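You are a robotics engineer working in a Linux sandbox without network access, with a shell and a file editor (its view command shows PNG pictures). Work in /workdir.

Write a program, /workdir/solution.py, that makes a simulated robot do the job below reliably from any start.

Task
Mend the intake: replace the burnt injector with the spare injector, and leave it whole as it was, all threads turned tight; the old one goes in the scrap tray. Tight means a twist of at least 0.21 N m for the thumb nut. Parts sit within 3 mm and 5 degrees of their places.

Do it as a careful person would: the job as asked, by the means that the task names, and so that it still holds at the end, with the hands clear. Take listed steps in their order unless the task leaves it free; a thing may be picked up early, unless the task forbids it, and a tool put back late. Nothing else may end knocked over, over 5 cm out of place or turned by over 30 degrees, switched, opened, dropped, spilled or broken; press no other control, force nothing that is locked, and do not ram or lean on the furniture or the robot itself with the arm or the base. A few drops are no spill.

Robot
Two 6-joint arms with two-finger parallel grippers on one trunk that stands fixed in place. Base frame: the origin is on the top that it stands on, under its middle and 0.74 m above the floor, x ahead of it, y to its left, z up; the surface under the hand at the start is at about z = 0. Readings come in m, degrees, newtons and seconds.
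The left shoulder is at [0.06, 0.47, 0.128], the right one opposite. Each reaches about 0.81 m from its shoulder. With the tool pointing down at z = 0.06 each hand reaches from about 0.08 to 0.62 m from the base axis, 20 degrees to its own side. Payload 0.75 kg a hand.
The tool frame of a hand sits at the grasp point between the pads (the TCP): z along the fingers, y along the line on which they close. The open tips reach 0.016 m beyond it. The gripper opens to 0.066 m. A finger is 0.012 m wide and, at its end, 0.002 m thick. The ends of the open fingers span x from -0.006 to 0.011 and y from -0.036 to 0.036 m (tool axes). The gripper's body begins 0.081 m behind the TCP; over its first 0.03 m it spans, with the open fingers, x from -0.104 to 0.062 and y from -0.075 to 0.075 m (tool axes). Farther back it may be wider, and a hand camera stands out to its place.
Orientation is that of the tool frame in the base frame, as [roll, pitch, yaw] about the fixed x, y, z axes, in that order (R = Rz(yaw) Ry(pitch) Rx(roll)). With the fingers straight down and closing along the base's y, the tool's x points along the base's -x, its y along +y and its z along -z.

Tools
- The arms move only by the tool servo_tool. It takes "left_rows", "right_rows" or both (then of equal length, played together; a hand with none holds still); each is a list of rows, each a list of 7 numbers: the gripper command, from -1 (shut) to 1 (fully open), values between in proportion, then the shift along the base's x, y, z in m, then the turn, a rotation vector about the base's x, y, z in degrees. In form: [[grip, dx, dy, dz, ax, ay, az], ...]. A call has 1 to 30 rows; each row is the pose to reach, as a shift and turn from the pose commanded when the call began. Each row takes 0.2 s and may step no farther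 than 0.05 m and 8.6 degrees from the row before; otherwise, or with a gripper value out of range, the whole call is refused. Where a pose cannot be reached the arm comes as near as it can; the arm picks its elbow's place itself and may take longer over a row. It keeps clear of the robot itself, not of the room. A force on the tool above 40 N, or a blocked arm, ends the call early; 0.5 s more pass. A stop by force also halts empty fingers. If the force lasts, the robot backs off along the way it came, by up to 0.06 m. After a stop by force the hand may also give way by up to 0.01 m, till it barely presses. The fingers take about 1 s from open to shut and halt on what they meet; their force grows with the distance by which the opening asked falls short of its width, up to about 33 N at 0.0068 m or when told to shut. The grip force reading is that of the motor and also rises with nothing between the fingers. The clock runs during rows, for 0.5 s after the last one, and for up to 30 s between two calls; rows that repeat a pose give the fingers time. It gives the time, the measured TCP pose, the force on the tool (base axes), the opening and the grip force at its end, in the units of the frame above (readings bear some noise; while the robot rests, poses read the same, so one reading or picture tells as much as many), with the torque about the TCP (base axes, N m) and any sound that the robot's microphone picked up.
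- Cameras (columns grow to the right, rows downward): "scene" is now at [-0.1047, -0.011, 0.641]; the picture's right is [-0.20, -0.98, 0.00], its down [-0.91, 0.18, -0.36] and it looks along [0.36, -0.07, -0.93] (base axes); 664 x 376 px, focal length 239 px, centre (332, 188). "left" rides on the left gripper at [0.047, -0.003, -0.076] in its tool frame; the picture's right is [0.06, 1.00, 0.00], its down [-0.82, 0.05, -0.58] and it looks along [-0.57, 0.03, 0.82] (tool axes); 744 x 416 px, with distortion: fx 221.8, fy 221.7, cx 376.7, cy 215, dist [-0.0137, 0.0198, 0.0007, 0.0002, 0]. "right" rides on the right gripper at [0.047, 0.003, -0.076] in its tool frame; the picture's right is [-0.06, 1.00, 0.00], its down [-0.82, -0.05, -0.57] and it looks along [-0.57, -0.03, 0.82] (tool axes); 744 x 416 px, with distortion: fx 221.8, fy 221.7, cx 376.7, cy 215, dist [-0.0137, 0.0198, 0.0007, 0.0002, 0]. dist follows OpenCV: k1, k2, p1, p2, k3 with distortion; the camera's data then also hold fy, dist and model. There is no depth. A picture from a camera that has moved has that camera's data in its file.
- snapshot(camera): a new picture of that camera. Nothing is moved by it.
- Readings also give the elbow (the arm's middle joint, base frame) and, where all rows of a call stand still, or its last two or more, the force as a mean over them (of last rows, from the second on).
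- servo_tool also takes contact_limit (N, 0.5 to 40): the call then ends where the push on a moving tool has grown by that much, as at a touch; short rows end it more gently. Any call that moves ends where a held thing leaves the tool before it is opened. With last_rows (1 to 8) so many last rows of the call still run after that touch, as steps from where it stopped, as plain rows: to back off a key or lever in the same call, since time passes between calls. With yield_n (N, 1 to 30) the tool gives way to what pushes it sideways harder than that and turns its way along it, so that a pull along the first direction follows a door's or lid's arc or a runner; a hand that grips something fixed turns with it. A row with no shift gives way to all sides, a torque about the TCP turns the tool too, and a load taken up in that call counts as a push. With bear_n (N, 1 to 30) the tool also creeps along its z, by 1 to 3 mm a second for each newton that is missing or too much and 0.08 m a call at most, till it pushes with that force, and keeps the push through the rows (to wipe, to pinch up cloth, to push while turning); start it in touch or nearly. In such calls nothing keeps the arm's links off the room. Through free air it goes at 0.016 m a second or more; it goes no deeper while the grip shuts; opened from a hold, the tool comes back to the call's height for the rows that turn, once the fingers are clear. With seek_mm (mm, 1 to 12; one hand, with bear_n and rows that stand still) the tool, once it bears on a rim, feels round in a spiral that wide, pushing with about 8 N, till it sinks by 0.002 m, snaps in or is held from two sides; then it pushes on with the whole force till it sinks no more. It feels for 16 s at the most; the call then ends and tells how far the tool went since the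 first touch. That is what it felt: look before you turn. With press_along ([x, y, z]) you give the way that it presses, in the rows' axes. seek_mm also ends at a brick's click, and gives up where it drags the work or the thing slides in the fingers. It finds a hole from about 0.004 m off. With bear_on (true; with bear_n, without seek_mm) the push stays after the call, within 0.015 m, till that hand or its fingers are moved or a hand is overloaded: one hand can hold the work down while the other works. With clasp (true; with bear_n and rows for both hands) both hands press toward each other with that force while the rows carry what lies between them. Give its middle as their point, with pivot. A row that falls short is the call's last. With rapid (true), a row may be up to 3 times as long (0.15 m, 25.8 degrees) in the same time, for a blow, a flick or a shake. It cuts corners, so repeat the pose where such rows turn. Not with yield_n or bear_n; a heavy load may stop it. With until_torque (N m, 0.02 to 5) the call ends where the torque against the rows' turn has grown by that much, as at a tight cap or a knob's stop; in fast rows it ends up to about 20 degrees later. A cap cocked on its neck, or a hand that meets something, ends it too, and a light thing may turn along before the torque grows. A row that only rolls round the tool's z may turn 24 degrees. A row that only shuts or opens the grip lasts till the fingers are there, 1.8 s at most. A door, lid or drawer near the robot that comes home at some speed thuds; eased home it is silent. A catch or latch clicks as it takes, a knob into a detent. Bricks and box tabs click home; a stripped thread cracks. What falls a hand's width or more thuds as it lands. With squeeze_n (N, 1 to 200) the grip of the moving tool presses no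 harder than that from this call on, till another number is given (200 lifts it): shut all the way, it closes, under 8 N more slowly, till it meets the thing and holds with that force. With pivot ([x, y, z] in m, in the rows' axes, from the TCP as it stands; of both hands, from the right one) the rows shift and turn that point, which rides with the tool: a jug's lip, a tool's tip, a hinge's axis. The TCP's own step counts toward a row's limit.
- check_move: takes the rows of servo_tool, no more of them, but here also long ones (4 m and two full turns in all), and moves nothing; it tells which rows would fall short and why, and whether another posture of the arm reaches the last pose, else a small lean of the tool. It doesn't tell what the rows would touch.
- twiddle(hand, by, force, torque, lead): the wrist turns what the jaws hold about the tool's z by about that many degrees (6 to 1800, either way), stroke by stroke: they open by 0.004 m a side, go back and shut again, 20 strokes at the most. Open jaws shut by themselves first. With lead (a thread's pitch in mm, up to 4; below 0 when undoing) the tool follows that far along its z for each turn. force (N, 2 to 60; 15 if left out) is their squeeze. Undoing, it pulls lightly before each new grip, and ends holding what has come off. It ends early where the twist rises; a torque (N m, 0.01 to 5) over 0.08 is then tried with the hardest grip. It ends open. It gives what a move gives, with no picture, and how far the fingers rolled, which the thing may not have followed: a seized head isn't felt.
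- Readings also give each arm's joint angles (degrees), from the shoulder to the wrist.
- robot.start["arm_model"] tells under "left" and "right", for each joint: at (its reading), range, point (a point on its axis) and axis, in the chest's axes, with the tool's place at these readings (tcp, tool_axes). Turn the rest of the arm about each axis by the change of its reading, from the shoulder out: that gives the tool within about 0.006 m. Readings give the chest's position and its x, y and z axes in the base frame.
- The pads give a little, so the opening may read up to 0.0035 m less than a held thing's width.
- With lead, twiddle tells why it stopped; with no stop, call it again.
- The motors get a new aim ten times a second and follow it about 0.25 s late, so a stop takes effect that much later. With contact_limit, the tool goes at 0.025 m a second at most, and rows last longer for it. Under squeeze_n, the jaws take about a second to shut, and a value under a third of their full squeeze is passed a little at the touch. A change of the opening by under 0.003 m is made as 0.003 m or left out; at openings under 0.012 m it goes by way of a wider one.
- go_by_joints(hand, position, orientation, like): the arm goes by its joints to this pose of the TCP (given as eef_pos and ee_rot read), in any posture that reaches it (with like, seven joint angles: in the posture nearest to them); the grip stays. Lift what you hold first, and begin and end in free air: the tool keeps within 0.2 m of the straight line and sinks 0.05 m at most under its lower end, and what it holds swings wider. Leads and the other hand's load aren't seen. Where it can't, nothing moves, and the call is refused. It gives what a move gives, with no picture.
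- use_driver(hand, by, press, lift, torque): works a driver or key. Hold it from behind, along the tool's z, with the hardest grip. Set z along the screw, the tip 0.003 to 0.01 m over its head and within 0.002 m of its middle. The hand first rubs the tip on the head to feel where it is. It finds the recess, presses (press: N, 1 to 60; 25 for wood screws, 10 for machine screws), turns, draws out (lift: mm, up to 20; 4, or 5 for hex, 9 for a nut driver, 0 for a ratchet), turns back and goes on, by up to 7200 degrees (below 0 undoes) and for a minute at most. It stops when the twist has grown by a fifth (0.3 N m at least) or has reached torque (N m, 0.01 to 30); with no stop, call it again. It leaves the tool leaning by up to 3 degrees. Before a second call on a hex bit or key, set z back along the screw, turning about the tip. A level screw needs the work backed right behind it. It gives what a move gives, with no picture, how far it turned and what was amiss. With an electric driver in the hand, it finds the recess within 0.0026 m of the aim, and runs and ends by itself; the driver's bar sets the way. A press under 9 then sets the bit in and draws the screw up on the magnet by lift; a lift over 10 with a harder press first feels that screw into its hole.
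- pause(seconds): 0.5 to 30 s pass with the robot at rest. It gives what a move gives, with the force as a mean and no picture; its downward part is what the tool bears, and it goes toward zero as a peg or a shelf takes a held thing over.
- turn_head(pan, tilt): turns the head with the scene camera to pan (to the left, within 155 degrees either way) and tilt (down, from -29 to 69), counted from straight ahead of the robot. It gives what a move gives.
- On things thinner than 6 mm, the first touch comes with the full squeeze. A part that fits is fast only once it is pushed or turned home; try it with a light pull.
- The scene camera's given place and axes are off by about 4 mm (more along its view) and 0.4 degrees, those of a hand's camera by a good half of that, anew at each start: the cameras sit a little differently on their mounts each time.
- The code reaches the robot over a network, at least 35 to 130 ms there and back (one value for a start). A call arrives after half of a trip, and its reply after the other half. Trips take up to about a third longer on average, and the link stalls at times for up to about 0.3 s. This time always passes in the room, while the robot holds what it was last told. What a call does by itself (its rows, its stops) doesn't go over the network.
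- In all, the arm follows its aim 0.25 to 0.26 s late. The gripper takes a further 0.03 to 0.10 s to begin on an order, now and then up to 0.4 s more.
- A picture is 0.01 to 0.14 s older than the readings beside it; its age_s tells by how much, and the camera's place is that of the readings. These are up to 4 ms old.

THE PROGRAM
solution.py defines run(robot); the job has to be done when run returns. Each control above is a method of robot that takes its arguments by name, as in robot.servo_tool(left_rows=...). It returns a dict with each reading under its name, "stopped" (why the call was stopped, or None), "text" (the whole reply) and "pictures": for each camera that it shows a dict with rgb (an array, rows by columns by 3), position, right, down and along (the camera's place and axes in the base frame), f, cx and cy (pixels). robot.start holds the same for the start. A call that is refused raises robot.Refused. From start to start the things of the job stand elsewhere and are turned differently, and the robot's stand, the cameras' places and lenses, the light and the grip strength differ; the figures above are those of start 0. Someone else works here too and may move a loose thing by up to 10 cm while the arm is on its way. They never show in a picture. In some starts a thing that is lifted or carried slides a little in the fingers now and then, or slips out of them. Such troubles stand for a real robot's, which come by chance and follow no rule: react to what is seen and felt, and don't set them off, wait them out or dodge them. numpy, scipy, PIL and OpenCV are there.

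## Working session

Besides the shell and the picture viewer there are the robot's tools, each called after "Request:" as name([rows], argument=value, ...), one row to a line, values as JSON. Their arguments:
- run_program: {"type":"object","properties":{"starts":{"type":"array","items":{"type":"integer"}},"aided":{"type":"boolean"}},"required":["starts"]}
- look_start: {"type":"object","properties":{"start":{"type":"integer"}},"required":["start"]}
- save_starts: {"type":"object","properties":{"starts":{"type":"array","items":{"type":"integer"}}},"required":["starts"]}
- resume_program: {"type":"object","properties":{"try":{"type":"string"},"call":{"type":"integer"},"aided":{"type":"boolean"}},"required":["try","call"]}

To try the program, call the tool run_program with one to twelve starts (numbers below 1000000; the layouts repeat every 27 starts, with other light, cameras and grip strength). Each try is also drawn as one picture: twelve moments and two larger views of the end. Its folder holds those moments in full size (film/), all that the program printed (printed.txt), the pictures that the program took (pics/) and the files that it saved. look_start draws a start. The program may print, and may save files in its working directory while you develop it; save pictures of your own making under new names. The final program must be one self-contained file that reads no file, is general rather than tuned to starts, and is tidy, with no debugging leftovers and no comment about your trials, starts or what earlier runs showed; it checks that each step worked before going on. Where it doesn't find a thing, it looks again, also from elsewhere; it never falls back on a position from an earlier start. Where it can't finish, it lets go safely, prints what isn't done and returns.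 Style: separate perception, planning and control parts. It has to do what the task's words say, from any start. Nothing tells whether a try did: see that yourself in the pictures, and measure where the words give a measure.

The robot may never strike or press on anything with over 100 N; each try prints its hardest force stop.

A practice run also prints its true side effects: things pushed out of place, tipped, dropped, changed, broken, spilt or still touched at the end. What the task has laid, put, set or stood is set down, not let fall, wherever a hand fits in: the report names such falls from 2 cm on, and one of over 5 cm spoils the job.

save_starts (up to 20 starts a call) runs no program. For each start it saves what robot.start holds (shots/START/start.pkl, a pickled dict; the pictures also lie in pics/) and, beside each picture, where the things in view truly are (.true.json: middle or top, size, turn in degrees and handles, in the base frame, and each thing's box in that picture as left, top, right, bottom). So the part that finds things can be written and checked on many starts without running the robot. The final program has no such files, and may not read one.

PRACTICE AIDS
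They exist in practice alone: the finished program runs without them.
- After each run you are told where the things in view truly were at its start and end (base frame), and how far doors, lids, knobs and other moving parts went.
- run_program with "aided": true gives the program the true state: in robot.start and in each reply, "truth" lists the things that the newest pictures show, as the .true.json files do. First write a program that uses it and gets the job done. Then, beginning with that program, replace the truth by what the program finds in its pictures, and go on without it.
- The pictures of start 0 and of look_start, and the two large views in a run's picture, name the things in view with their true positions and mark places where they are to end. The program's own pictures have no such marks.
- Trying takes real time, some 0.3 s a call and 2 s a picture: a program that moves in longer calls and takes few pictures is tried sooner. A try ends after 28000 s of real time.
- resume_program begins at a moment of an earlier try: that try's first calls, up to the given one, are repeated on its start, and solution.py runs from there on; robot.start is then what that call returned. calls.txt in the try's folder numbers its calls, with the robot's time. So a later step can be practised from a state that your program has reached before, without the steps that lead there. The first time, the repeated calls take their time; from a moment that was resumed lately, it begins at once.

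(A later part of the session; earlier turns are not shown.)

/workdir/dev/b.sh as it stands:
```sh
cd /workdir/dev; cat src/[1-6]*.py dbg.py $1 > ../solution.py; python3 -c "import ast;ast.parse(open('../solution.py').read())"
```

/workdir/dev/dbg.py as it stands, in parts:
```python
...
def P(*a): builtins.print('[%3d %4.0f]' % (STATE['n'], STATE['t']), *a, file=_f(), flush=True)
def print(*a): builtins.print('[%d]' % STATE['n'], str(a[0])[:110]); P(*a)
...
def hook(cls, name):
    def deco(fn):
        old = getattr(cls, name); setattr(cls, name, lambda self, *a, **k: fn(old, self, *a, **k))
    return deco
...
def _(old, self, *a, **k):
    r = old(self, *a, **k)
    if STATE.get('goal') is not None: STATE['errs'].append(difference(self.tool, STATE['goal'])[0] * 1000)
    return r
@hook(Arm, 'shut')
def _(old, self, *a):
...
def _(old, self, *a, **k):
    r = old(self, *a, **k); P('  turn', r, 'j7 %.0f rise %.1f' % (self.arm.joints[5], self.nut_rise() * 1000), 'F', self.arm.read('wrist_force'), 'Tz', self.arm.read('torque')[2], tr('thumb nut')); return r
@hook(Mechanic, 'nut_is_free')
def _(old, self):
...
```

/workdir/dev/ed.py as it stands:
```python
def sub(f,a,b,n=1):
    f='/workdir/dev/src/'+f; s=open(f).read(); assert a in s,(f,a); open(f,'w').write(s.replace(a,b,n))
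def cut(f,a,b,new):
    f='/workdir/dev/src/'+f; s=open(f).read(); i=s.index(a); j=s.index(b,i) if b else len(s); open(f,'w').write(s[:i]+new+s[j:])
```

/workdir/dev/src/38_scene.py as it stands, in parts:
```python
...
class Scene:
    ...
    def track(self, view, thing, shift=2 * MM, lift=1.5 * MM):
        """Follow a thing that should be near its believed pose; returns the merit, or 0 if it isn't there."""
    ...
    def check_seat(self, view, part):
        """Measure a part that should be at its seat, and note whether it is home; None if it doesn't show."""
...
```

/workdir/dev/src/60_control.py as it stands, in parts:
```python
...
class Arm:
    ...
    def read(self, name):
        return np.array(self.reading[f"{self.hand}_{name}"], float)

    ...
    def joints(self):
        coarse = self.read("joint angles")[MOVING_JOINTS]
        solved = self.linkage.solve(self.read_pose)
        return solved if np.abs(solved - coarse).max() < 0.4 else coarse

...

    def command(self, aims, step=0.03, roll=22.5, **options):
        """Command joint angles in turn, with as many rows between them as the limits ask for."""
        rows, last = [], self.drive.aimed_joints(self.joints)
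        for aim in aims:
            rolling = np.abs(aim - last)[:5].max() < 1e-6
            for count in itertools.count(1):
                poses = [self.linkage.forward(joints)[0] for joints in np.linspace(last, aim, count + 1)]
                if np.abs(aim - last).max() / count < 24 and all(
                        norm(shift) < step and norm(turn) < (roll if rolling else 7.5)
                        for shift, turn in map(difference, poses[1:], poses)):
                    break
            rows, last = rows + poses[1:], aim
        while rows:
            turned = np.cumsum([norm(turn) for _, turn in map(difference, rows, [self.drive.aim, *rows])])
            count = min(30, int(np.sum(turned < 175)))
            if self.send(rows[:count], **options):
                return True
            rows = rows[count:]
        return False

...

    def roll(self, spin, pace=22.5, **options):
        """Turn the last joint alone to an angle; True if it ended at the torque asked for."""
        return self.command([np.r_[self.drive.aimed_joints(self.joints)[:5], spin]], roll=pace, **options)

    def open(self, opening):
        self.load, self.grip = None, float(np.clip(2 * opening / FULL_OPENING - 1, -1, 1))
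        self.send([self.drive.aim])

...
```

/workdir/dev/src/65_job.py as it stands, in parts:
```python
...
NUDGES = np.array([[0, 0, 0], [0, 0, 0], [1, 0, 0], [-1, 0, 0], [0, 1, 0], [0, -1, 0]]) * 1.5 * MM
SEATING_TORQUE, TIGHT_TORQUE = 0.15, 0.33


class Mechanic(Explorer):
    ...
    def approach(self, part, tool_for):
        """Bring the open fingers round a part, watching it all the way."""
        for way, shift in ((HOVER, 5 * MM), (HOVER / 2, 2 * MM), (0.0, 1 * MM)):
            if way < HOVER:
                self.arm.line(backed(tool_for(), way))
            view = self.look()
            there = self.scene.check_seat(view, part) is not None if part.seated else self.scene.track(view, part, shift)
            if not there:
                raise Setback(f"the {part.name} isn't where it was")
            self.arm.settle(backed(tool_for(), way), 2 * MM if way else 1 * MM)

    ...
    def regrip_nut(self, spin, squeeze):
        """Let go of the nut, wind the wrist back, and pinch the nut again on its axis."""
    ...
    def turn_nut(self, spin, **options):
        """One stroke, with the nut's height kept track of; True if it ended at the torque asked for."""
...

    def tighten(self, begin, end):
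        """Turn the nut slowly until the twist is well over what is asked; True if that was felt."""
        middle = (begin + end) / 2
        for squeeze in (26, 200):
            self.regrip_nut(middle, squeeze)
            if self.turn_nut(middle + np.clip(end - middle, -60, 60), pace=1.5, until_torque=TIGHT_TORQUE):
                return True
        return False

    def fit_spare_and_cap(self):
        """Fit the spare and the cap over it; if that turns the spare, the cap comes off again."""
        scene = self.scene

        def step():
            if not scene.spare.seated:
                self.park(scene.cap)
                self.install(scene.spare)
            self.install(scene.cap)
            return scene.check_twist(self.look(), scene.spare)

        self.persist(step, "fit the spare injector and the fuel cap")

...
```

```bash
cd /workdir; for r in 032_start118 032_start132 032_start114; do grep -E "turn |shut|STOP|STROKES" runs/$r/dbg.txt | tail -9 | cut -c1-160; echo; done; sed -n '362,370p' runs/032_start118/calls.txt | cut -c1-200
```

```text
[340  505]   turn False j7 -159 rise 2.0 F [-1.9 -4.3  0.1] Tz 0.07 TRUE [ 30. 136. 145.] y-107.0 t0
[347  514]   shut True 26.9 18.8 [ 23.3 138.3 163. ]
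[349  519]   turn False j7 -159 rise 1.1 F [-1.  -0.6  4.2] Tz 0.09 TRUE [ 30. 136. 144.] y-66.0 t0
[356  528]   shut True 26.5 18.6 [ 23.3 137.8 162.1]
[358  532]   STOP stopped in row 6 (left hand): the torque grew by the amount asked; the commanded pose is n
[358  532]   turn True j7 -84 rise 0.4 F [ 0.3 -0.8  3.2] Tz -0.08 TRUE [ 30. 136. 144.] y73.0 t0
[365  540]   shut True 26.2 24.8 [ 23.6 138.4 161.4]
[366  546]   STOP stopped in row 15 (left hand): the torque grew by the amount asked; the commanded pose is 
[366  546]   turn True j7 -19 rise 0.4 F [ 0.  -0.4 -0.9] Tz -0.17 TRUE [ 30. 136. 144.] y55.0 t0

[292  460]   turn False j7 159 rise 1.7 F [ 1.5 -1.1  4.4] Tz 0.11 TRUE [120. -86. 145.] y106.0 t0
[299  470]   shut True 26.4 19.6 [124.4 -88.1 162. ]
[301  475]   turn False j7 159 rise 0.8 F [0.5 2.9 3.2] Tz 0.1 TRUE [120. -86. 144.] y147.0 t0
[308  484]   shut True 26.9 19.3 [124.4 -88.7 161.6]
[310  490]   STOP stopped in row 7 (right hand): the torque grew by the amount asked; the commanded pose is 
[310  490]   turn True j7 121 rise 0.0 F [0.1 0.  2. ] Tz -0.18 TRUE [120. -86. 144.] y-92.0 t0
[317  498]   shut True 26.9 24.4 [124.1 -89.1 161.8]
[318  506]   STOP stopped in row 19 (right hand): the torque grew by the amount asked; the commanded pose is
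[318  506]   turn True j7 25 rise 0.0 F [-0.7 -0.3 -1.4] Tz -0.28 TRUE [120. -86. 143.] y-105.0 t0

[299  456]   turn False j7 159 rise 1.5 F [-0.1 -0.2  1.6] Tz 0.07 TRUE [120. -86. 145.] y139.0 t0
[306  466]   shut True 26.5 18.6 [118.2 -84.7 161.8]
[308  471]   turn False j7 159 rise 0.6 F [-0.9  0.4  1.7] Tz 0.11 TRUE [120. -86. 144.] y179.0 t0
[315  481]   shut True 26.9 19.1 [118.  -84.9 160.6]
[317  486]   STOP stopped in row 7 (right hand): the torque grew by the amount asked; the commanded pose is 
[317  486]   turn True j7 134 rise 0.0 F [-1.2  2.7  1.9] Tz -0.26 TRUE [120. -86. 143.] y-89.0 t0
[324  494]   shut True 26.8 26.4 [118.2 -84.7 161. ]
[325  498]   STOP stopped in row 9 (right hand): the torque grew by the amount asked; the commanded pose is 
[325  498]   turn True j7 11 rise 0.0 F [-0.2 -0.3 -3.2] Tz 0.02 TRUE [120. -86. 143.] y-90.0 t0

362 536.2 s servo_tool
363 536.2 s snapshot
364 538.3 s servo_tool
365 539.7 s servo_tool
366 546.1 s servo_tool
367 547.1 s servo_tool
368 549.0 s servo_tool
369 549.1 s snapshot
370 550.9 s go_by_joints
```

```bash
cd /workdir; cat > solution.py <<'E'
def run(robot):
    hand = 'left' if robot.start['left_opening'] < 0.04 else 'right'
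    def yaw(r): return [t['yaw'] for t in r.get('truth', []) if t['name'] == 'thumb nut']
    def go(a, tag, **k):
        r = robot.servo_tool(**{hand + '_rows': [[-1, 0, 0, 0, 0, 0, a]] * 3}, **k)
        print(tag, a, 'j7', r[hand + '_joint angles'][6], 'Tz', r[hand + '_torque'][2], 'nut', yaw(r), r['stopped'], [l for l in r['text'].split('\n') if 'heard' in l])
    go(3, 'back', squeeze_n=200); go(2, 'back')
    for k in range(13): go(-1.5, 'on')
E
```

```text
(no output)
```

Request:
resume_program(try="032_start118", call=366, aided=true)

```text
start 118: the program ran to its end; ended at 564 s after 15 calls; force stops 0; side effects: intake nut is still touched; picture: runs/035_start118/film.png
truly, at the start (base frame, m): spare injector middle [0.188, 0.04, 0.034], turned -87.0 degrees; fuel cap middle [0.03, 0.105, 0.133], turned 90.0 degrees; thumb nut middle [0.03, 0.136, 0.143], turned 90.0 degrees; burnt injector middle [0.037, 0.1, 0.1], turned 90.0 degrees; intake scrap top [0.118, 0.255, 0.004], turned 87.0 degrees; scrap tray middle [0.118, 0.255, 0.023], turned 87.0 degrees
truly, at the end (base frame, m): spare injector middle [0.037, 0.1, 0.1], turned 90.0 degrees; scrap tray middle [0.118, 0.255, 0.023], turned 87.0 degrees; injector change leaflet middle [-0.207, 0.078, 0.133], turned 87.0 degrees
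back 3 j7 -15.8 Tz -0.12 nut [58.0] None []
back 2 j7 -14.0 Tz -0.11 nut [60.0] None []
on -1.5 j7 -14.5 Tz 0.12 nut [60.0] None []
on -1.5 j7 -16.0 Tz 0.15 nut [58.0] None []
on -1.5 j7 -17.7 Tz 0.14 nut [56.0] None []
on -1.5 j7 -18.8 Tz 0.16 nut [55.0] None []
on -1.5 j7 -20.3 Tz 0.16 nut [54.0] None []
on -1.5 j7 -21.7 Tz 0.18 nut [52.0] None []
on -1.5 j7 -23.4 Tz 0.16 nut [51.0] None []
on -1.5 j7 -25.1 Tz 0.23 nut [49.0] None []
on -1.5 j7 -26.1 Tz 0.26 nut [48.0] None []
on -1.5 j7 -27.4 Tz 0.3 nut [47.0] None []
on -1.5 j7 -29.5 Tz 0.28 nut [45.0] None []
on -1.5 j7 -30.5 Tz 0.35 nut [44.0] None []
on -1.5 j7 -32.0 Tz 0.37 nut [42.0] None []
```

Request:
resume_program(try="032_start114", call=325, aided=true)

```text
start 114: the program ran to its end; ended at 516 s after 15 calls; force stops 0; side effects: intake nut is still touched; picture: runs/036_start114/film.png
truly, at the start (base frame, m): spare injector middle [0.125, 0.224, 0.037], turned 12.0 degrees; fuel cap middle [0.12, -0.055, 0.133], turned -90.0 degrees; thumb nut middle [0.12, -0.086, 0.143], turned -90.0 degrees; burnt injector middle [0.113, -0.05, 0.1], turned -90.0 degrees; intake scrap top [0.045, -0.216, 0.004], turned -108.0 degrees; injector change leaflet middle [0.369, -0.101, 0.133], turned -76.0 degrees; scrap tray middle [0.045, -0.216, 0.023], turned -108.0 degrees
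truly, at the end (base frame, m): spare injector middle [0.113, -0.05, 0.1], turned -91.0 degrees; fuel cap middle [0.12, -0.055, 0.133], turned -90.0 degrees; thumb nut middle [0.12, -0.086, 0.143], turned -90.0 degrees; burnt injector middle [0.037, -0.217, 0.038], turned -78.0 degrees; intake scrap top [0.045, -0.216, 0.004], turned -108.0 degrees; scrap tray middle [0.045, -0.216, 0.023], turned -108.0 degrees; injector change leaflet middle [0.369, -0.101, 0.133], turned -76.0 degrees
back 3 j7 3.0 Tz -0.06 nut [-90.0] None []
back 2 j7 5.0 Tz -0.07 nut [-90.0] None []
on -1.5 j7 4.1 Tz 0.06 nut [-90.0] None []
on -1.5 j7 2.4 Tz 0.09 nut [-90.0] None []
on -1.5 j7 1.2 Tz 0.05 nut [-90.0] None []
on -1.5 j7 -0.5 Tz 0.07 nut [-90.0] None []
on -1.5 j7 -1.9 Tz 0.08 nut [-90.0] None []
on -1.5 j7 -3.8 Tz 0.08 nut [-90.0] None []
on -1.5 j7 -4.9 Tz 0.05 nut [-90.0] None []
on -1.5 j7 -6.4 Tz 0.1 nut [-90.0] None []
on -1.5 j7 -7.9 Tz 0.08 nut [-90.0] None []
on -1.5 j7 -9.6 Tz 0.02 nut [-90.0] None []
on -1.5 j7 -11.3 Tz 0.07 nut [-90.0] None []
on -1.5 j7 -12.6 Tz 0.05 nut [-90.0] None []
on -1.5 j7 -14.1 Tz 0.1 nut [-90.0] None []
```

```bash
cd /workdir; cat > solution.py <<'E'
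def run(robot):
    hand = 'left' if robot.start['left_finger_force'] > robot.start['right_finger_force'] else 'right'
    def yaw(r): return [t['yaw'] for t in r.get('truth', []) if t['name'] == 'thumb nut']
    def show(tag, r):
        print(tag, 'j7', r[hand + '_joint angles'][6], 'T', r[hand + '_torque'], 'F', r[hand + '_wrist_force'], 'nut', yaw(r), r['stopped'] or '', [l for l in r['text'].split('\n') if 'heard' in l] or '')
    def go(a, tag, **k):
        r = robot.servo_tool(**{hand + '_rows': [[-1, 0, 0, 0, 0, 0, a]]}, **k); show(tag, r); return r
    print([t for t in robot.start['truth'] if t['name'] == 'thumb nut'])
    for k in range(26):
        r = go(-2, 'on')
        if r[hand + '_torque'][2] > 0.55: break
    show('pause', robot.pause(seconds=3)); show('pause', robot.pause(seconds=10))
    for k in range(14): go(2, 'back')
    for k in range(14): go(-2, 'on')
E
```

```text
(no output)
```

Request:
resume_program(try="032_start118", call=365, aided=true)

```text
start 118: the program ran to its end; ended at 591 s after 50 calls; force stops 0; side effects: intake nut is still touched; picture: runs/037_start118/film.png
truly, at the start (base frame, m): spare injector middle [0.188, 0.04, 0.034], turned -87.0 degrees; fuel cap middle [0.03, 0.105, 0.133], turned 90.0 degrees; thumb nut middle [0.03, 0.136, 0.143], turned 90.0 degrees; burnt injector middle [0.037, 0.1, 0.1], turned 90.0 degrees; intake scrap top [0.118, 0.255, 0.004], turned 87.0 degrees; scrap tray middle [0.118, 0.255, 0.023], turned 87.0 degrees
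truly, at the end (base frame, m): spare injector middle [0.037, 0.1, 0.1], turned 90.0 degrees; fuel cap middle [0.03, 0.105, 0.133], turned 90.0 degrees; scrap tray middle [0.118, 0.255, 0.023], turned 87.0 degrees; injector change leaflet middle [-0.207, 0.078, 0.133], turned 87.0 degrees
 [-1.2, -2.7, 7.9] nut [49.0]  
on j7 -26.7 T [0.17, 0.12, 0.32] F [0.3, -0.9, 3.8] nut [47.0]  
on j7 -29.0 T [0.24, 0.14, 0.44] F [-0.2, -2.1, 7.2] nut [45.0]  
on j7 -30.6 T [0.09, 0.07, 0.41] F [-0.5, -0.9, 4.1] nut [43.0]  
on j7 -32.9 T [0.07, 0.1, 0.46] F [-2.0, -0.1, 4.3] nut [42.0]  
on j7 -35.1 T [0.24, 0.07, 0.54] F [-2.2, -2.0, 6.9] nut [41.0]  
on j7 -36.9 T [0.05, -0.03, 0.53] F [-1.1, -0.7, 3.7] nut [39.0]  
on j7 -39.1 T [0.02, -0.03, 0.57] F [-1.8, -0.9, 4.2] nut [38.0]  
pause j7 -39.9 T [0.13, 0.05, 0.23] F [-0.8, -1.4, 3.4] nut [37.0]  
pause j7 -40.0 T [0.11, 0.08, 0.18] F [-0.6, -1.7, 3.4] nut [37.0]  
back j7 -38.7 T [0.15, 0.08, -0.15] F [-0.4, -1.6, 6.1] nut [37.0]  
back j7 -37.0 T [-0.05, 0.04, -0.3] F [0.2, 0.6, 3.1] nut [37.0]  
back j7 -34.9 T [-0.05, 0.04, -0.36] F [0.2, 0.9, 3.4] nut [38.0]  
back j7 -33.2 T [-0.11, 0.02, -0.39] F [-0.3, 2.4, 2.7] nut [38.0]  
back j7 -31.0 T [-0.03, 0.08, -0.45] F [0.1, 2.2, 1.2] nut [38.0]  
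back j7 -29.3 T [-0.07, 0.0, -0.45] F [1.2, 3.2, 1.5] nut [39.0]  
back j7 -27.0 T [0.17, 0.07, -0.45] F [1.2, 0.1, 5.7] nut [41.0]  
back j7 -25.2 T [-0.09, 0.03, -0.36] F [0.0, 1.7, 2.0] nut [43.0]  
back j7 -22.5 T [-0.17, -0.02, -0.35] F [0.1, 3.1, 1.3] nut [45.0]  
back j7 -20.6 T [-0.15, -0.07, -0.31] F [-0.6, 2.8, 2.7] nut [47.0]  
back j7 -18.4 T [-0.15, -0.11, -0.27] F [-0.4, 2.9, 1.6] nut [49.0]  
back j7 -16.4 T [-0.17, -0.1, -0.26] F [-0.5, 3.0, 2.4] nut [51.0]  
back j7 -14.3 T [-0.12, -0.14, -0.19] F [-0.3, 2.8, 2.1] nut [53.0]  
back j7 -12.5 T [-0.1, -0.13, -0.17] F [-0.6, 2.2, 1.5] nut [55.0]  
on j7 -13.1 T [-0.12, 0.14, 0.19] F [1.2, 4.1, 2.4] nut [55.0]  
on j7 -15.2 T [-0.06, 0.2, 0.25] F [0.0, 5.0, 2.6] nut [53.0]  
on j7 -17.0 T [0.02, 0.07, 0.28] F [-0.7, 1.9, 3.1] nut [51.0]  
on j7 -19.0 T [0.01, 0.05, 0.31] F [-0.9, 0.6, 3.9] nut [49.0]  
on j7 -21.3 T [0.0, -0.09, 0.3] F [-0.1, 1.3, 2.8] nut [48.0]  
on j7 -23.1 T [0.02, 0.02, 0.37] F [-0.6, 0.8, 3.7] nut [47.0]  
on j7 -24.9 T [0.05, 0.0, 0.34] F [-0.4, 2.2, 5.8] nut [46.0]  
on j7 -27.0 T [0.14, 0.0, 0.4] F [-1.0, -1.7, 5.8] nut [46.0]  
on j7 -29.0 T [0.04, 0.01, 0.44] F [0.3, 1.1, 3.2] nut [44.0]  
on j7 -30.7 T [0.19, 0.01, 0.44] F [-1.6, -0.9, 6.4] nut [44.0]  
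on j7 -33.0 T [0.23, 0.02, 0.46] F [-1.6, -0.7, 7.5] nut [42.0]  
on j7 -35.0 T [0.22, 0.08, 0.46] F [-1.7, -1.0, 7.7] nut [41.0]  
on j7 -36.9 T [0.22, 0.04, 0.53] F [-1.8, -2.6, 6.4] nut [40.0]  
on j7 -38.8 T [0.0, 0.01, 0.59] F [-1.7, 0.6, 3.4] nut [38.0]
```

```bash
cd /workdir; head -16 runs/037_start118/printed.txt | cut -c1-400; grep -h "torque grew" -r runs/00*/printed.txt | head -3 | cut -c1-500
```

```text
[{'name': 'thumb nut', 'centre': [0.03, 0.136, 0.144], 'size': [0.028, 0.028, 0.031], 'yaw': 74.0, 'tilt': 0, 'foot_top_z': [0.128, 0.159]}]
on j7 -1.3 T [0.1, 0.1, 0.13] F [-1.4, -1.2, 6.1] nut [72.0]  
on j7 -3.4 T [0.15, 0.14, 0.11] F [-0.7, -1.0, 5.7] nut [70.0]  
on j7 -5.3 T [0.15, 0.15, 0.23] F [-0.5, -1.5, 5.6] nut [68.0]  
on j7 -7.3 T [0.15, 0.17, 0.25] F [-0.5, -1.1, 5.9] nut [66.0]  
on j7 -9.0 T [0.08, 0.09, 0.27] F [-0.9, -2.1, 4.1] nut [64.0]  
on j7 -11.1 T [0.17, 0.16, 0.32] F [-0.6, -0.6, 3.3] nut [62.0]  
on j7 -12.9 T [0.24, 0.08, 0.36] F [-0.2, -1.6, 8.5] nut [61.0]  
on j7 -14.8 T [0.11, 0.11, 0.44] F [-0.7, -0.6, 4.6] nut [59.0]  
on j7 -16.7 T [0.17, 0.02, 0.2] F [-1.5, -1.6, -0.1] nut [57.0]  
on j7 -19.2 T [0.29, 0.15, 0.26] F [-0.3, -2.9, 6.3] nut [54.0]  
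on j7 -21.1 T [0.14, 0.14, 0.23] F [-0.8, -1.6, 3.5] nut [53.0]  
on j7 -23.1 T [0.13, 0.16, 0.27] F [-0.9, -1.8, 4.8] nut [51.0]  
on j7 -24.9 T [0.3, 0.13, 0.32] F [-1.2, -2.7, 7.9] nut [49.0]  
on j7 -26.7 T [0.17, 0.12, 0.32] F [0.3, -0.9, 3.8] nut [47.0]  
on j7 -29.0 T [0.24, 0.14, 0.44] F [-0.2, -2.1, 7.2] nut [45.0]  
```

```bash
cd /workdir; for r in runs/032_start* ; do echo $r $(grep -E "turn |shut" $r/dbg.txt | tail -5 | awk '{ if ($0 ~ /shut/) {match($0,/\[ *[0-9]+/); printf "| shut@%s ", substr($0,RSTART+1,RLENGTH-1)} else {for(i=1;i<=NF;i++){ if($i=="j7") j=$(i+1); if($i=="Tz") t=$(i+1)}; printf "j7 %s Tz %s %s ", j, t, $(NF-1)}}'); done; grep -E "track (fuel|spare|thumb)" runs/032_start118/dbg.txt | tail -22 | cut -c1-150
```

```text
runs/032_start108 j7 -159 Tz 0.07 y-166.0 | shut@310 j7 -132 Tz -0.34 y-74.0 | shut@320 j7 -9 Tz -0.19 y-75.0
runs/032_start109 j7 -159 Tz 0.07 y-163.0 | shut@301 j7 -116 Tz -0.35 y-60.0 | shut@310 j7 -2 Tz -0.45 y-60.0
runs/032_start110 j7 159 Tz 0.14 y-166.0 | shut@300 j7 102 Tz -0.22 y-60.0 | shut@310 j7 10 Tz -0.03 y-61.0
runs/032_start111 j7 -159 Tz 0.1 y-14.0 | shut@423 j7 -127 Tz -0.26 y87.0 | shut@433 j7 -2 Tz -0.25 y87.0
runs/032_start113 j7 159 Tz 0.09 y-39.0 | shut@354 j7 131 Tz -0.18 y54.0 | shut@364 j7 7 Tz -0.09 y53.0
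runs/032_start114 j7 159 Tz 0.11 y179.0 | shut@315 j7 134 Tz -0.26 y-89.0 | shut@324 j7 11 Tz 0.02 y-90.0
runs/032_start116 j7 159 Tz 0.13 y179.0 | shut@314 j7 122 Tz -0.34 y-74.0 | shut@324 j7 2 Tz -0.28 y-74.0
runs/032_start118 j7 -159 Tz 0.09 y-66.0 | shut@356 j7 -84 Tz -0.08 y73.0 | shut@365 j7 -19 Tz -0.17 y55.0
runs/032_start121 j7 -159 Tz 0.09 y11.0 | shut@313 j7 -108 Tz -0.13 y133.0 | shut@323 j7 -17 Tz -0.16 y117.0
runs/032_start122 j7 159 Tz 0.08 y-15.0 | shut@323 j7 101 Tz -0.17 y88.0 | shut@332 j7 10 Tz -0.13 y87.0
runs/032_start131 j7 -159 Tz 0.08 y173.0 | shut@349 j7 -127 Tz -0.27 y-96.0 | shut@358 j7 -1 Tz -0.3 y-97.0
runs/032_start132 j7 159 Tz 0.1 y147.0 | shut@308 j7 121 Tz -0.18 y-92.0 | shut@317 j7 25 Tz -0.28 y-105.0
[217  331]   track thumb nut 0.72 [-19.6 237.3   7.1] y-99.8 t73.0 0.72/97 TRUE [-28. 238.  12.] y84.0 t73
[220  346]   track thumb nut 0.71 [-19.9 237.7   9.1] y-100.6 t73.0 0.72/79 TRUE [-28. 238.  12.] y84.0 t73
[223  350]   track thumb nut 0.72 [-19.9 238.4   9. ] y-100.1 t73.0 0.72/68 TRUE [-28. 238.  12.] y84.0 t73
[225  352]   track thumb nut 0.66 [-19.4 238.7   8.5] y-99.5 t73.0 0.66/64 TRUE [-28. 238.  12.] y84.0 t73
[244  376]   track thumb nut 0.85 [140.9 118.6  -0. ] y-134.9 t0.0 0.86/76 TRUE [146. 117.  16.] y62.0 t0
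[247  381]   track thumb nut 0.71 [140.8 118.8  -0.2] y-128.9 t0.0 0.71/68 TRUE [146. 117.  16.] y62.0 t0
[251  384]   track thumb nut 0.83 [139.9 119.   -0. ] y-128.9 t0.0 0.83/75 TRUE [146. 117.  16.] y62.0 t0
[253  386]   track thumb nut 0.83 [139.8 119.2   0.4] y-128.9 t0.0 0.83/76 TRUE [146. 117.  16.] y62.0 t0
[259  394]   track thumb nut 0.82 [140.4 119.3   0.1] y-5.9 t0.0 0.82/74 TRUE [146. 117.  16.] y66.0 t0
[263  400]   track thumb nut 0.82 [140.1 119.3  -0. ] y-134.6 t0.0 0.82/70 TRUE [146. 117.  16.] y66.0 t0
[267  404]   track thumb nut 0.89 [139.6 119.3  -0. ] y-134.6 t0.0 0.89/72 TRUE [146. 117.  16.] y66.0 t0
[270  407]   track thumb nut 0.87 [139.5 119.4   0.1] y-134.6 t0.0 0.87/74 TRUE [146. 117.  16.] y66.0 t0
[287  426]   track thumb nut 0.64 [ 23.2 138.2 132.8] y-149.8 t0.0 0.65/65 TRUE [ 30. 136. 149.] y49.0 t0
[287  426]   track thumb nut 0.64 [ 23.2 138.2 132.8] y-149.8 t0.0 0.64/68 TRUE [ 30. 136. 149.] y49.0 t0
[290  432]   track thumb nut 0.7 [ 23.3 137.9 133.8] y-149.8 t0.0 0.70/73 TRUE [ 30. 136. 149.] y49.0 t0
[290  432]   track thumb nut 0.71 [ 23.2 137.8 133.8] y-149.8 t0.0 0.71/73 TRUE [ 30. 136. 149.] y49.0 t0
[293  436]   track thumb nut 0.72 [ 23.2 137.8 134.1] y-149.8 t0.0 0.72/74 TRUE [ 30. 136. 149.] y49.0 t0
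[293  436]   track thumb nut 0.72 [ 23.1 137.8 134.1] y-149.9 t0.0 0.72/75 TRUE [ 30. 136. 149.] y49.0 t0
[295  438]   track thumb nut 0.81 [ 23.2 137.8 134.5] y-149.9 t0.0 0.82/77 TRUE [ 30. 136. 149.] y49.0 t0
[295  438]   track thumb nut 0.82 [ 23.1 137.7 134.6] y-149.9 t0.0 0.82/77 TRUE [ 30. 136. 149.] y49.0 t0
[369  549]   track thumb nut 0.76 [ 23.3 137.9 128.3] y-179.8 t0.0 0.76/71 TRUE [ 30. 136. 143.] y55.0 t0
[369  549]   track thumb nut 0.76 [ 23.3 137.9 128.3] y-179.8 t0.0 0.76/71 TRUE [ 30. 136. 143.] y55.0 t0
```

```bash
cd /workdir; cat > solution.py <<'E'
def run(robot):
    hand = 'left' if robot.start['left_finger_force'] > robot.start['right_finger_force'] else 'right'
    def yaw(r): return [t['yaw'] for t in r.get('truth', []) if t['name'] == 'thumb nut']
    out = []
    def show(tag, r):
        out.append('%s%.0f/%.0f:%.2f%s%s' % (tag, r[hand + '_joint angles'][6], (yaw(r) or [999])[0], r[hand + '_torque'][2], r['stopped'] or '', [l for l in r['text'].split('\n') if 'heard' in l] or ''))
    def go(a, tag='', **k):
        r = robot.servo_tool(**{hand + '_rows': [[-1, 0, 0, 0, 0, 0, a]]}, **k); show(tag, r); return r
    r = go(0, squeeze_n=200); print(hand, r[hand + '_finger_force'])
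    for k in range(30): go(-3)
    for k in range(24): go(3, 'b')
    for k in range(24): go(-3)
    print(' '.join(out))
E
```

```text
(no output)
```

Request:
resume_program(try="032_start118", call=365, aided=true)

```text
start 118: the program ran to its end; ended at 601 s after 79 calls; force stops 0; side effects: intake nut is still touched; picture: runs/038_start118/film.png
truly, at the start (base frame, m): spare injector middle [0.188, 0.04, 0.034], turned -87.0 degrees; fuel cap middle [0.03, 0.105, 0.133], turned 90.0 degrees; thumb nut middle [0.03, 0.136, 0.143], turned 90.0 degrees; burnt injector middle [0.037, 0.1, 0.1], turned 90.0 degrees; intake scrap top [0.118, 0.255, 0.004], turned 87.0 degrees; scrap tray middle [0.118, 0.255, 0.023], turned 87.0 degrees
truly, at the end (base frame, m): spare injector middle [0.037, 0.1, 0.1], turned 90.0 degrees; fuel cap middle [0.03, 0.105, 0.133], turned 90.0 degrees; thumb nut middle [0.03, 0.136, 0.143], turned 31.0 degrees; scrap tray middle [0.118, 0.255, 0.023], turned 87.0 degrees; injector change leaflet middle [-0.207, 0.078, 0.133], turned 87.0 degrees
left 32.3
0/74:0.07 -2/71:0.11 -5/68:0.17 -8/65:0.22 -11/62:0.29 -14/60:0.38 -17/56:0.18 -20/53:0.24 -23/51:0.31 -26/48:0.32 -29/45:0.41 -32/42:0.46 -35/39:0.57 -38/37:0.63 -41/35:0.68 -43/33:0.76 -47/33:0.59 -50/33:0.56 -53/32:0.56 -57/32:0.48 -60/32:0.48 -63/32:0.36 -66/31:0.33 -69/31:0.34 -72/31:0.47 -75/31:0.62 -78/30:0.69 -81/30:0.60 -84/30:0.59 -88/29:0.54 -90/29:0.53 b-90/29:-0.54 b-87/30:-0.47 b-83/30:-0.45 b-80/30:-0.39 b-77/30:-0.27 b-74/31:-0.38 b-71/31:-0.38 b-69/31:-0.61 b-66/33:-0.61 b-62/36:-0.58 b-59/39:-0.47 b-56/42:-0.44 b-52/45:-0.36 b-49/48:-0.29 b-46/51:-0.28 b-43/55:-0.21 b-40/57:-0.17 b-36/60:-0.12 b-33/64:-0.12 b-31/66:-0.13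 b-28/69:-0.12 b-24/73:-0.10 b-21/76:-0.08 b-18/79:-0.10 -20/76:0.10 -24/73:0.09 -26/71:0.06 -30/67:0.08 -33/64:0.10 -36/61:0.11 -39/59:0.13 -42/56:0.16 -45/53:0.24 -48/50:0.24 -50/48:0.34 -54/46:0.41 -57/45:0.39 -60/43:0.48 -62/41:0.51 -66/39:0.57 -68/37:0.63 -71/35:0.67 -75/33:0.71 -78/33:0.65 -81/32:0.61 -84/32:0.56 -88/31:0.52 -90/31:0.53
```

Request:
resume_program(try="032_start114", call=324, aided=true)

```text
start 114: the program ran to its end; ended at 559 s after 79 calls; force stops 0; side effects: intake nut is still touched; picture: runs/039_start114/film.png
truly, at the start (base frame, m): spare injector middle [0.125, 0.224, 0.037], turned 12.0 degrees; fuel cap middle [0.12, -0.055, 0.133], turned -90.0 degrees; thumb nut middle [0.12, -0.086, 0.143], turned -90.0 degrees; burnt injector middle [0.113, -0.05, 0.1], turned -90.0 degrees; intake scrap top [0.045, -0.216, 0.004], turned -108.0 degrees; injector change leaflet middle [0.369, -0.101, 0.133], turned -76.0 degrees; scrap tray middle [0.045, -0.216, 0.023], turned -108.0 degrees
truly, at the end (base frame, m): spare injector middle [0.113, -0.05, 0.1], turned -90.0 degrees; fuel cap middle [0.12, -0.055, 0.133], turned -90.0 degrees; thumb nut middle [0.12, -0.086, 0.143], turned -98.0 degrees; burnt injector middle [0.037, -0.217, 0.038], turned -78.0 degrees; intake scrap top [0.045, -0.216, 0.004], turned -108.0 degrees; scrap tray middle [0.045, -0.216, 0.023], turned -108.0 degrees; injector change leaflet middle [0.369, -0.101, 0.133], turned -76.0 degrees
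right 32.5
-0/-89:0.01 2/-89:0.37 5/-90:0.23 8/-90:0.34 11/-90:0.52 14/-91:0.60 17/-93:0.67 20/-95:0.70 23/-96:0.62 26/-97:0.62 29/-97:0.60 33/-97:0.55 36/-98:0.50 39/-98:0.48 42/-98:0.42 45/-98:0.27 48/-98:0.40 51/-99:0.55 54/-99:0.68 57/-99:0.57 60/-100:0.61 64/-100:0.63 66/-100:0.60 70/-101:0.53 74/-101:0.44 77/-101:0.44 80/-101:0.28 83/-101:0.41 86/-102:0.53 89/-102:0.62 92/-102:0.73 b91/-102:-0.30 b88/-102:-0.33 b85/-102:-0.39 b82/-101:-0.50 b80/-101:-0.70 b76/-98:-0.71 b73/-96:-0.59 b70/-95:-0.57 b66/-93:-0.57 b63/-91:-0.51 b60/-87:-0.39 b57/-85:-0.40 b54/-82:-0.31 b50/-78:-0.28 b47/-75:-0.16 b44/-72:-0.17 b40/-69:-0.11 b37/-66:-0.09 b34/-63:-0.11 b31/-60:-0.07 b28/-57:-0.09 b25/-54:-0.12 b22/-51:-0.09 b19/-48:-0.08 21/-50:0.09 24/-53:0.10 27/-56:0.08 30/-59:0.10 33/-62:0.06 36/-65:0.08 39/-68:0.09 42/-71:0.15 46/-74:0.16 48/-76:0.22 52/-79:0.33 54/-82:0.36 58/-85:0.38 61/-86:0.33 64/-86:0.28 67/-87:0.36 70/-88:0.42 73/-89:0.58 76/-91:0.62 80/-93:0.67 82/-95:0.66 86/-97:0.57 89/-97:0.60 92/-98:0.65
```

```bash
cd /workdir; python3 - <<'E'
import glob,re,numpy as np
out=[];F=[]
for d in sorted(glob.glob('runs/0[23]*')):
    try: s=open(d+'/dbg.txt').read()
    except: continue
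    t=[float(x) for x in re.findall(r'turn False .*? Tz (\S+)',s)]
    f=[float(x) for x in re.findall(r'shut True 2[5-8]\.\d (\S+)',s)]
    if t: t=np.array(t); out.append((np.median(t[t>0]) if (t>0).any() else 0,np.median(t[t<0]) if (t<0).any() else 0,t.max())); F.append(max(f))
o=np.array(out); print(len(o),np.percentile(o,[0,10,50,90,100],axis=0).T, np.percentile(F,[0,10,50,90,100]))
E
```

```text
96 [[ 0.     0.     0.085  0.105  0.12 ]
 [-0.11  -0.1   -0.09  -0.07  -0.06 ]
 [-0.08  -0.04   0.11   0.145  0.55 ]] [33.1  33.2  33.4  33.65 33.9 ]
```

```bash
cd /workdir/dev; python3 - <<'E'
import sys; sys.path.insert(0,'/workdir/dev')
from ed import *
cut('65_job.py','    def tighten(self, begin, end):','    def fit_spare_and_cap','''    def tighten(self, begin, end):
        """Turn the nut on in small steps until it is firm or the pads slide; True if it was felt to be tight.

        The twist may fall again as the cap beds down, so it is taken well past what is asked.
        """
        first, twists = end + np.clip(begin - end, -120, 120), []
        self.regrip_nut(first, 200)
        for spin in np.linspace(first, end, 1 + int(abs(end - first) / 3))[1:]:
            self.turn_nut(spin)
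            twists.append(self.arm.read("torque")[2] - WRIST_FRICTION)
            if len(twists) > 1 and min(twists[-2:]) > FIRM_TWIST:
                return True
        return sorted(twists[-12:])[-2] > 1.4 * TIGHT_TWIST

''')
sub('65_job.py','SEATING_TORQUE, TIGHT_TORQUE = 0.15, 0.33\n','SEATING_TWIST, TIGHT_TWIST, FIRM_TWIST = 0.15, 0.21, 0.45\nWRIST_FRICTION = 0.1\n')
sub('65_job.py','SEATING_TORQUE','SEATING_TWIST',9)
sub('65_job.py','''            there = self.scene.check_seat(view, part) is not None if part.seated else self.scene.track(view, part, shift)
            if not there:
''','''            if self.scene.check_seat(view, part) is None if part.seated else not self.scene.track(view, part, shift):
''')
sub('60_control.py','''    def roll(self, spin, pace=22.5, **options):''','''    def roll(self, spin, **options):''')
sub('60_control.py',''', spin]], roll=pace, **options)''',''', spin]], **options)''')
sub('60_control.py','''def command(self, aims, step=0.03, roll=22.5, **options):''','''def command(self, aims, step=0.03, **options):''')
sub('60_control.py','''(roll if rolling else 7.5)''','''(22.5 if rolling else 7.5)''')
s=open('dbg.py').read()
s=s.replace("""    r = old(self, *a, **k); P('  turn',""","""    r = old(self, *a, **k)
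    if STATE.get('tw') is not None:
        STATE['tw'].append('%.0f/%s:%.2f' % (self.arm.joints[5], (STATE['truth'].get('thumb nut') or {}).get('yaw'), self.arm.read('torque')[2])); return r
    P('  turn',""")
s=s.replace("@hook(Mechanic, 'nut_is_free')","""@hook(Mechanic, 'tighten')
def _(old, self, *a):
    STATE['tw'] = []
    try: r = old(self, *a); P('TIGHTEN', r, ' '.join(STATE['tw']).replace('.0:', ':')); return r
    finally: STATE['tw'] = None
@hook(Mechanic, 'nut_is_free')""")
open('dbg.py','w').write(s)
E
sh b.sh; grep -n "pace\|TIGHT_TORQUE" src/*.py
```

```text
src/30_views.py:114:        _, spaced = np.unique(np.column_stack([np.round(pixels / 1.5), source]), axis=0, return_index=True)
src/30_views.py:115:        keep = spaced[self.inside(pixels[spaced], 3)]
src/35_find.py:169:        for scale in np.geomspace(1.0, 0.1, 24 * np.count_nonzero(axes)):
src/40_arm.py:40:        middles = np.vstack([np.linspace(self.shoulder, crook, 16)[8:], np.linspace(elbow, wrist, 10)])
src/40_arm.py:41:        return middles, np.r_[np.linspace(0.034, 0.04, 8), np.full(10, 0.05)]
src/45_plan.py:16:        steps = [np.linspace(low, high, 2 + int((high - low) / spacing))
src/45_plan.py:84:    for spread in np.linspace(0.04, 0.25, 200):
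src/45_plan.py:92:    """The best way through joint space that keeps its distance, as a list of joints; None if all touch."""
src/45_plan.py:97:        fine = np.vstack([np.linspace(a, b, 2 + int(norm((b - a) * [1, 1, 1, 0.5, 0.5, 0.25]) / 2.0))[1:]
src/45_plan.py:316:            ways = np.linspace(scene.intake.frame[:3, 3], places, 12).reshape(-1, 3) + 0.1 * Z
src/60_control.py:152:                poses = [self.linkage.forward(joints)[0] for joints in np.linspace(last, aim, count + 1)]
src/65_job.py:432:        for spin in np.linspace(first, end, 1 + int(abs(end - first) / 3))[1:]:
```

Request:
run_program(starts=[118,121,132,140,179,180,181,182,183,184,185,186], aided=true)

```text
start 118: the program ran to its end; ended at 483 s after 331 calls; force stops 0; side effects: none; picture: runs/040_start118/film.png
truly, at the start (base frame, m): spare injector middle [0.188, 0.04, 0.034], turned -87.0 degrees; fuel cap middle [0.03, 0.105, 0.133], turned 90.0 degrees; thumb nut middle [0.03, 0.136, 0.143], turned 90.0 degrees; burnt injector middle [0.037, 0.1, 0.1], turned 90.0 degrees; intake scrap top [0.118, 0.255, 0.004], turned 87.0 degrees; scrap tray middle [0.118, 0.255, 0.023], turned 87.0 degrees
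truly, at the end (base frame, m): spare injector middle [0.037, 0.1, 0.1], turned 90.0 degrees; fuel cap middle [0.03, 0.106, 0.133], turned 90.0 degrees; thumb nut middle [0.03, 0.136, 0.143], turned 103.0 degrees; burnt injector middle [0.128, 0.279, 0.013], turned 135.0 degrees; intake scrap top [0.119, 0.255, 0.004], turned 87.0 degrees; scrap tray middle [0.119, 0.255, 0.023], turned 87.0 degrees
[329] The intake is mended.

start 121: the program ran to its end; ended at 523 s after 339 calls; force stops 0; side effects: none; picture: runs/040_start121/film.png
truly, at the start (base frame, m): spare injector middle [0.093, 0.036, 0.034], turned -63.0 degrees; fuel cap middle [0.03, 0.105, 0.133], turned 90.0 degrees; thumb nut middle [0.03, 0.136, 0.143], turned 90.0 degrees; burnt injector middle [0.037, 0.1, 0.1], turned 90.0 degrees; intake scrap top [0.111, 0.254, 0.004], turned 74.0 degrees; scrap tray middle [0.111, 0.254, 0.023], turned 74.0 degrees
truly, at the end (base frame, m): spare injector middle [0.037, 0.1, 0.1], turned 90.0 degrees; fuel cap middle [0.03, 0.105, 0.133], turned 90.0 degrees; thumb nut middle [0.03, 0.136, 0.143], turned 74.0 degrees; burnt injector middle [0.12, 0.255, 0.038], turned 104.0 degrees; intake scrap top [0.111, 0.254, 0.004], turned 74.0 degrees
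[338] The intake is mended.

start 132: the program ran to its end; ended at 637 s after 402 calls; force stops 0; side effects: none; picture: runs/040_start132/film.png
truly, at the start (base frame, m): spare injector middle [0.104, 0.109, 0.037], turned -109.0 degrees; fuel cap middle [0.12, -0.055, 0.133], turned -90.0 degrees; thumb nut middle [0.12, -0.086, 0.143], turned -90.0 degrees; burnt injector middle [0.113, -0.05, 0.1], turned -90.0 degrees; intake scrap top [0.023, -0.224, 0.004], turned -75.0 degrees
truly, at the end (base frame, m): spare injector middle [0.113, -0.05, 0.1], turned -90.0 degrees; fuel cap middle [0.12, -0.056, 0.133], turned -90.0 degrees; thumb nut middle [0.12, -0.086, 0.143], turned 145.0 degrees; burnt injector middle [0.015, -0.229, 0.038], turned -76.0 degrees; intake scrap top [0.022, -0.226, 0.004], turned -76.0 degrees
[93] Setback while trying to undo the thumb nut: the part slipped out of the fingers.
[108] Setback while trying to undo the thumb nut: stopped in row 8 (right hand): the held thing left the tool; the c
[255] Setback while trying to fit the thumb nut: the part won't go down.
[401] The intake is mended.

start 140: the program ran to its end; ended at 537 s after 365 calls; force stops 0; side effects: none; picture: runs/040_start140/film.png
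truly, at the start (base frame, m): spare injector middle [0.346, -0.319, 0.034], turned 99.0 degrees; fuel cap middle [0.38, -0.145, 0.133], turned 90.0 degrees; thumb nut middle [0.38, -0.114, 0.143], turned 90.0 degrees; burnt injector middle [0.387, -0.15, 0.1], turned 90.0 degrees; intake scrap top [0.404, 0.162, 0.004], turned 101.0 degrees; injector change leaflet middle [0.194, -0.148, 0.133], turned 87.0 degrees
truly, at the end (base frame, m): spare injector middle [0.387, -0.15, 0.1], turned 90.0 degrees; fuel cap middle [0.38, -0.144, 0.133], turned 90.0 degrees; thumb nut middle [0.38, -0.114, 0.143], turned 117.0 degrees; burnt injector middle [0.413, 0.162, 0.038], turned 101.0 degrees; intake scrap top [0.404, 0.162, 0.004], turned 101.0 degrees; injector change leaflet middle [0.194, -0.148, 0.133], turned 87.0 degrees
[364] The intake is mended.

start 179: the program ran to its end; ended at 523 s after 342 calls; force stops 0; side effects: none; picture: runs/040_start179/film.png
truly, at the start (base frame, m): spare injector middle [0.201, 0.042, 0.034], turned -152.0 degrees; fuel cap middle [0.12, 0.045, 0.133], turned -90.0 degrees; thumb nut middle [0.12, 0.014, 0.143], turned -90.0 degrees; burnt injector middle [0.113, 0.05, 0.1], turned -90.0 degrees; intake scrap top [0.114, -0.141, 0.004], turned -80.0 degrees; injector change leaflet middle [0.385, -0.055, 0.133], turned -97.0 degrees; scrap tray middle [0.114, -0.141, 0.023], turned -80.0 degrees
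truly, at the end (base frame, m): spare injector middle [0.113, 0.05, 0.1], turned -90.0 degrees; fuel cap middle [0.12, 0.045, 0.133], turned -90.0 degrees; thumb nut middle [0.12, 0.014, 0.143], turned -71.0 degrees; burnt injector middle [0.105, -0.139, 0.038], turned -80.0 degrees; intake scrap top [0.114, -0.141, 0.004], turned -80.0 degrees
[340] The intake is mended.

start 180: the program ran to its end; ended at 504 s after 327 calls; force stops 0; side effects: none; picture: runs/040_start180/film.png
truly, at the start (base frame, m): spare injector middle [0.009, 0.131, 0.034], turned -41.0 degrees; fuel cap middle [0.12, 0.045, 0.133], turned -90.0 degrees; thumb nut middle [0.12, 0.014, 0.143], turned -90.0 degrees; burnt injector middle [0.113, 0.05, 0.1], turned -90.0 degrees; intake scrap top [0.052, -0.163, 0.004], turned -91.0 degrees; injector change leaflet middle [0.357, 0.072, 0.133], turned -75.0 degrees; scrap tray middle [0.052, -0.163, 0.023], turned -91.0 degrees
truly, at the end (base frame, m): spare injector middle [0.113, 0.05, 0.1], turned -90.0 degrees; fuel cap middle [0.12, 0.044, 0.133], turned -89.0 degrees; thumb nut middle [0.12, 0.014, 0.143], turned -101.0 degrees; burnt injector middle [0.045, -0.163, 0.038], turned -91.0 degrees; intake scrap top [0.052, -0.163, 0.004], turned -91.0 degrees
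[326] The intake is mended.

start 181: the program ran to its end; ended at 532 s after 352 calls; force stops 0; side effects: none; picture: runs/040_start181/film.png
truly, at the start (base frame, m): spare injector middle [0.147, 0.202, 0.034], turned -52.0 degrees; fuel cap middle [0.12, 0.045, 0.133], turned -90.0 degrees; thumb nut middle [0.12, 0.014, 0.143], turned -90.0 degrees; burnt injector middle [0.113, 0.05, 0.1], turned -90.0 degrees; intake scrap top [0.038, -0.206, 0.004], turned -121.0 degrees; injector change leaflet middle [0.389, 0.095, 0.133], turned -77.0 degrees
truly, at the end (base frame, m): spare injector middle [0.113, 0.05, 0.1], turned -90.0 degrees; fuel cap middle [0.12, 0.045, 0.133], turned -90.0 degrees; thumb nut middle [0.12, 0.014, 0.143], turned -75.0 degrees; burnt injector middle [0.029, -0.204, 0.038], turned -91.0 degrees; intake scrap top [0.038, -0.206, 0.004], turned -121.0 degrees
[351] The intake is mended.

start 182: the program ran to its end; ended at 482 s after 322 calls; force stops 0; side effects: none; picture: runs/040_start182/film.png
truly, at the start (base frame, m): spare injector middle [0.127, 0.135, 0.034], turned 69.0 degrees; fuel cap middle [0.12, 0.045, 0.133], turned -90.0 degrees; thumb nut middle [0.12, 0.014, 0.143], turned -90.0 degrees; burnt injector middle [0.113, 0.05, 0.1], turned -90.0 degrees; intake scrap top [0.109, -0.209, 0.004], turned -56.0 degrees; injector change leaflet middle [0.36, -0.014, 0.133], turned -89.0 degrees; scrap tray middle [0.109, -0.209, 0.023], turned -56.0 degrees
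truly, at the end (base frame, m): spare injector middle [0.113, 0.05, 0.1], turned -90.0 degrees; fuel cap middle [0.12, 0.045, 0.133], turned -90.0 degrees; thumb nut middle [0.12, 0.014, 0.143], turned -98.0 degrees; burnt injector middle [0.101, -0.21, 0.038], turned -87.0 degrees; intake scrap top [0.109, -0.209, 0.004], turned -56.0 degrees
[321] The intake is mended.

start 183: the program ran to its end; ended at 495 s after 325 calls; force stops 0; side effects: none; picture: runs/040_start183/film.png
truly, at the start (base frame, m): spare injector middle [0.183, 0.142, 0.034], turned 173.0 degrees; fuel cap middle [0.12, 0.045, 0.133], turned -90.0 degrees; thumb nut middle [0.12, 0.014, 0.143], turned -90.0 degrees; burnt injector middle [0.113, 0.05, 0.1], turned -90.0 degrees; intake scrap top [0.036, -0.186, 0.004], turned -115.0 degrees; injector change leaflet middle [0.38, -0.079, 0.133], turned -75.0 degrees; scrap tray middle [0.036, -0.186, 0.023], turned -115.0 degrees
truly, at the end (base frame, m): spare injector middle [0.113, 0.05, 0.1], turned -90.0 degrees; fuel cap middle [0.12, 0.045, 0.133], turned -89.0 degrees; thumb nut middle [0.12, 0.014, 0.143], turned -104.0 degrees; burnt injector middle [0.027, -0.184, 0.038], turned -84.0 degrees; intake scrap top [0.036, -0.186, 0.004], turned -115.0 degrees
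[324] The intake is mended.

start 184: the program ran to its end; ended at 514 s after 325 calls; force stops 0; side effects: none; picture: runs/040_start184/film.png
truly, at the start (base frame, m): spare injector middle [0.017, 0.144, 0.034], turned 168.0 degrees; fuel cap middle [0.12, -0.055, 0.133], turned -90.0 degrees; thumb nut middle [0.12, -0.086, 0.143], turned -90.0 degrees; burnt injector middle [0.113, -0.05, 0.1], turned -90.0 degrees; intake scrap top [0.059, -0.241, 0.004], turned -63.0 degrees; scrap tray middle [0.059, -0.241, 0.023], turned -63.0 degrees; injector change leaflet middle [0.356, 0.026, 0.133], turned -104.0 degrees
truly, at the end (base frame, m): spare injector middle [0.113, -0.05, 0.1], turned -90.0 degrees; fuel cap middle [0.12, -0.055, 0.133], turned -90.0 degrees; thumb nut middle [0.12, -0.086, 0.143], turned -66.0 degrees; burnt injector middle [0.051, -0.241, 0.038], turned -92.0 degrees; intake scrap top [0.059, -0.241, 0.004], turned -63.0 degrees
[324] The intake is mended.

start 185: the program ran to its end; ended at 612 s after 405 calls; force stops 0; side effects: none; picture: runs/040_start185/film.png
truly, at the start (base frame, m): spare injector middle [0.168, 0.196, 0.009], turned 47.0 degrees; fuel cap middle [0.12, 0.095, 0.133], turned -90.0 degrees; thumb nut middle [0.12, 0.064, 0.143], turned -90.0 degrees; burnt injector middle [0.113, 0.1, 0.1], turned -90.0 degrees; intake scrap top [0.044, -0.171, 0.004], turned -55.0 degrees
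truly, at the end (base frame, m): spare injector middle [0.113, 0.1, 0.1], turned -89.0 degrees; fuel cap middle [0.12, 0.094, 0.133], turned -89.0 degrees; thumb nut middle [0.12, 0.064, 0.143], turned -92.0 degrees; burnt injector middle [0.041, -0.177, 0.038], turned -25.0 degrees; intake scrap top [0.044, -0.171, 0.004], turned -55.0 degrees
[404] The intake is mended.

start 186: the program ran to its end; ended at 498 s after 333 calls; force stops 0; side effects: none; picture: runs/040_start186/film.png
truly, at the start (base frame, m): spare injector middle [0.104, 0.109, 0.037], turned -109.0 degrees; fuel cap middle [0.12, -0.055, 0.133], turned -90.0 degrees; thumb nut middle [0.12, -0.086, 0.143], turned -90.0 degrees; burnt injector middle [0.113, -0.05, 0.1], turned -90.0 degrees; intake scrap top [0.023, -0.224, 0.004], turned -75.0 degrees; scrap tray middle [0.023, -0.224, 0.023], turned -75.0 degrees
truly, at the end (base frame, m): spare injector middle [0.113, -0.05, 0.1], turned -90.0 degrees; fuel cap middle [0.12, -0.055, 0.133], turned -90.0 degrees; thumb nut middle [0.12, -0.086, 0.143], turned -90.0 degrees; burnt injector middle [0.016, -0.227, 0.038], turned -75.0 degrees; intake scrap top [0.023, -0.224, 0.004], turned -75.0 degrees
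[332] The intake is mended.
```

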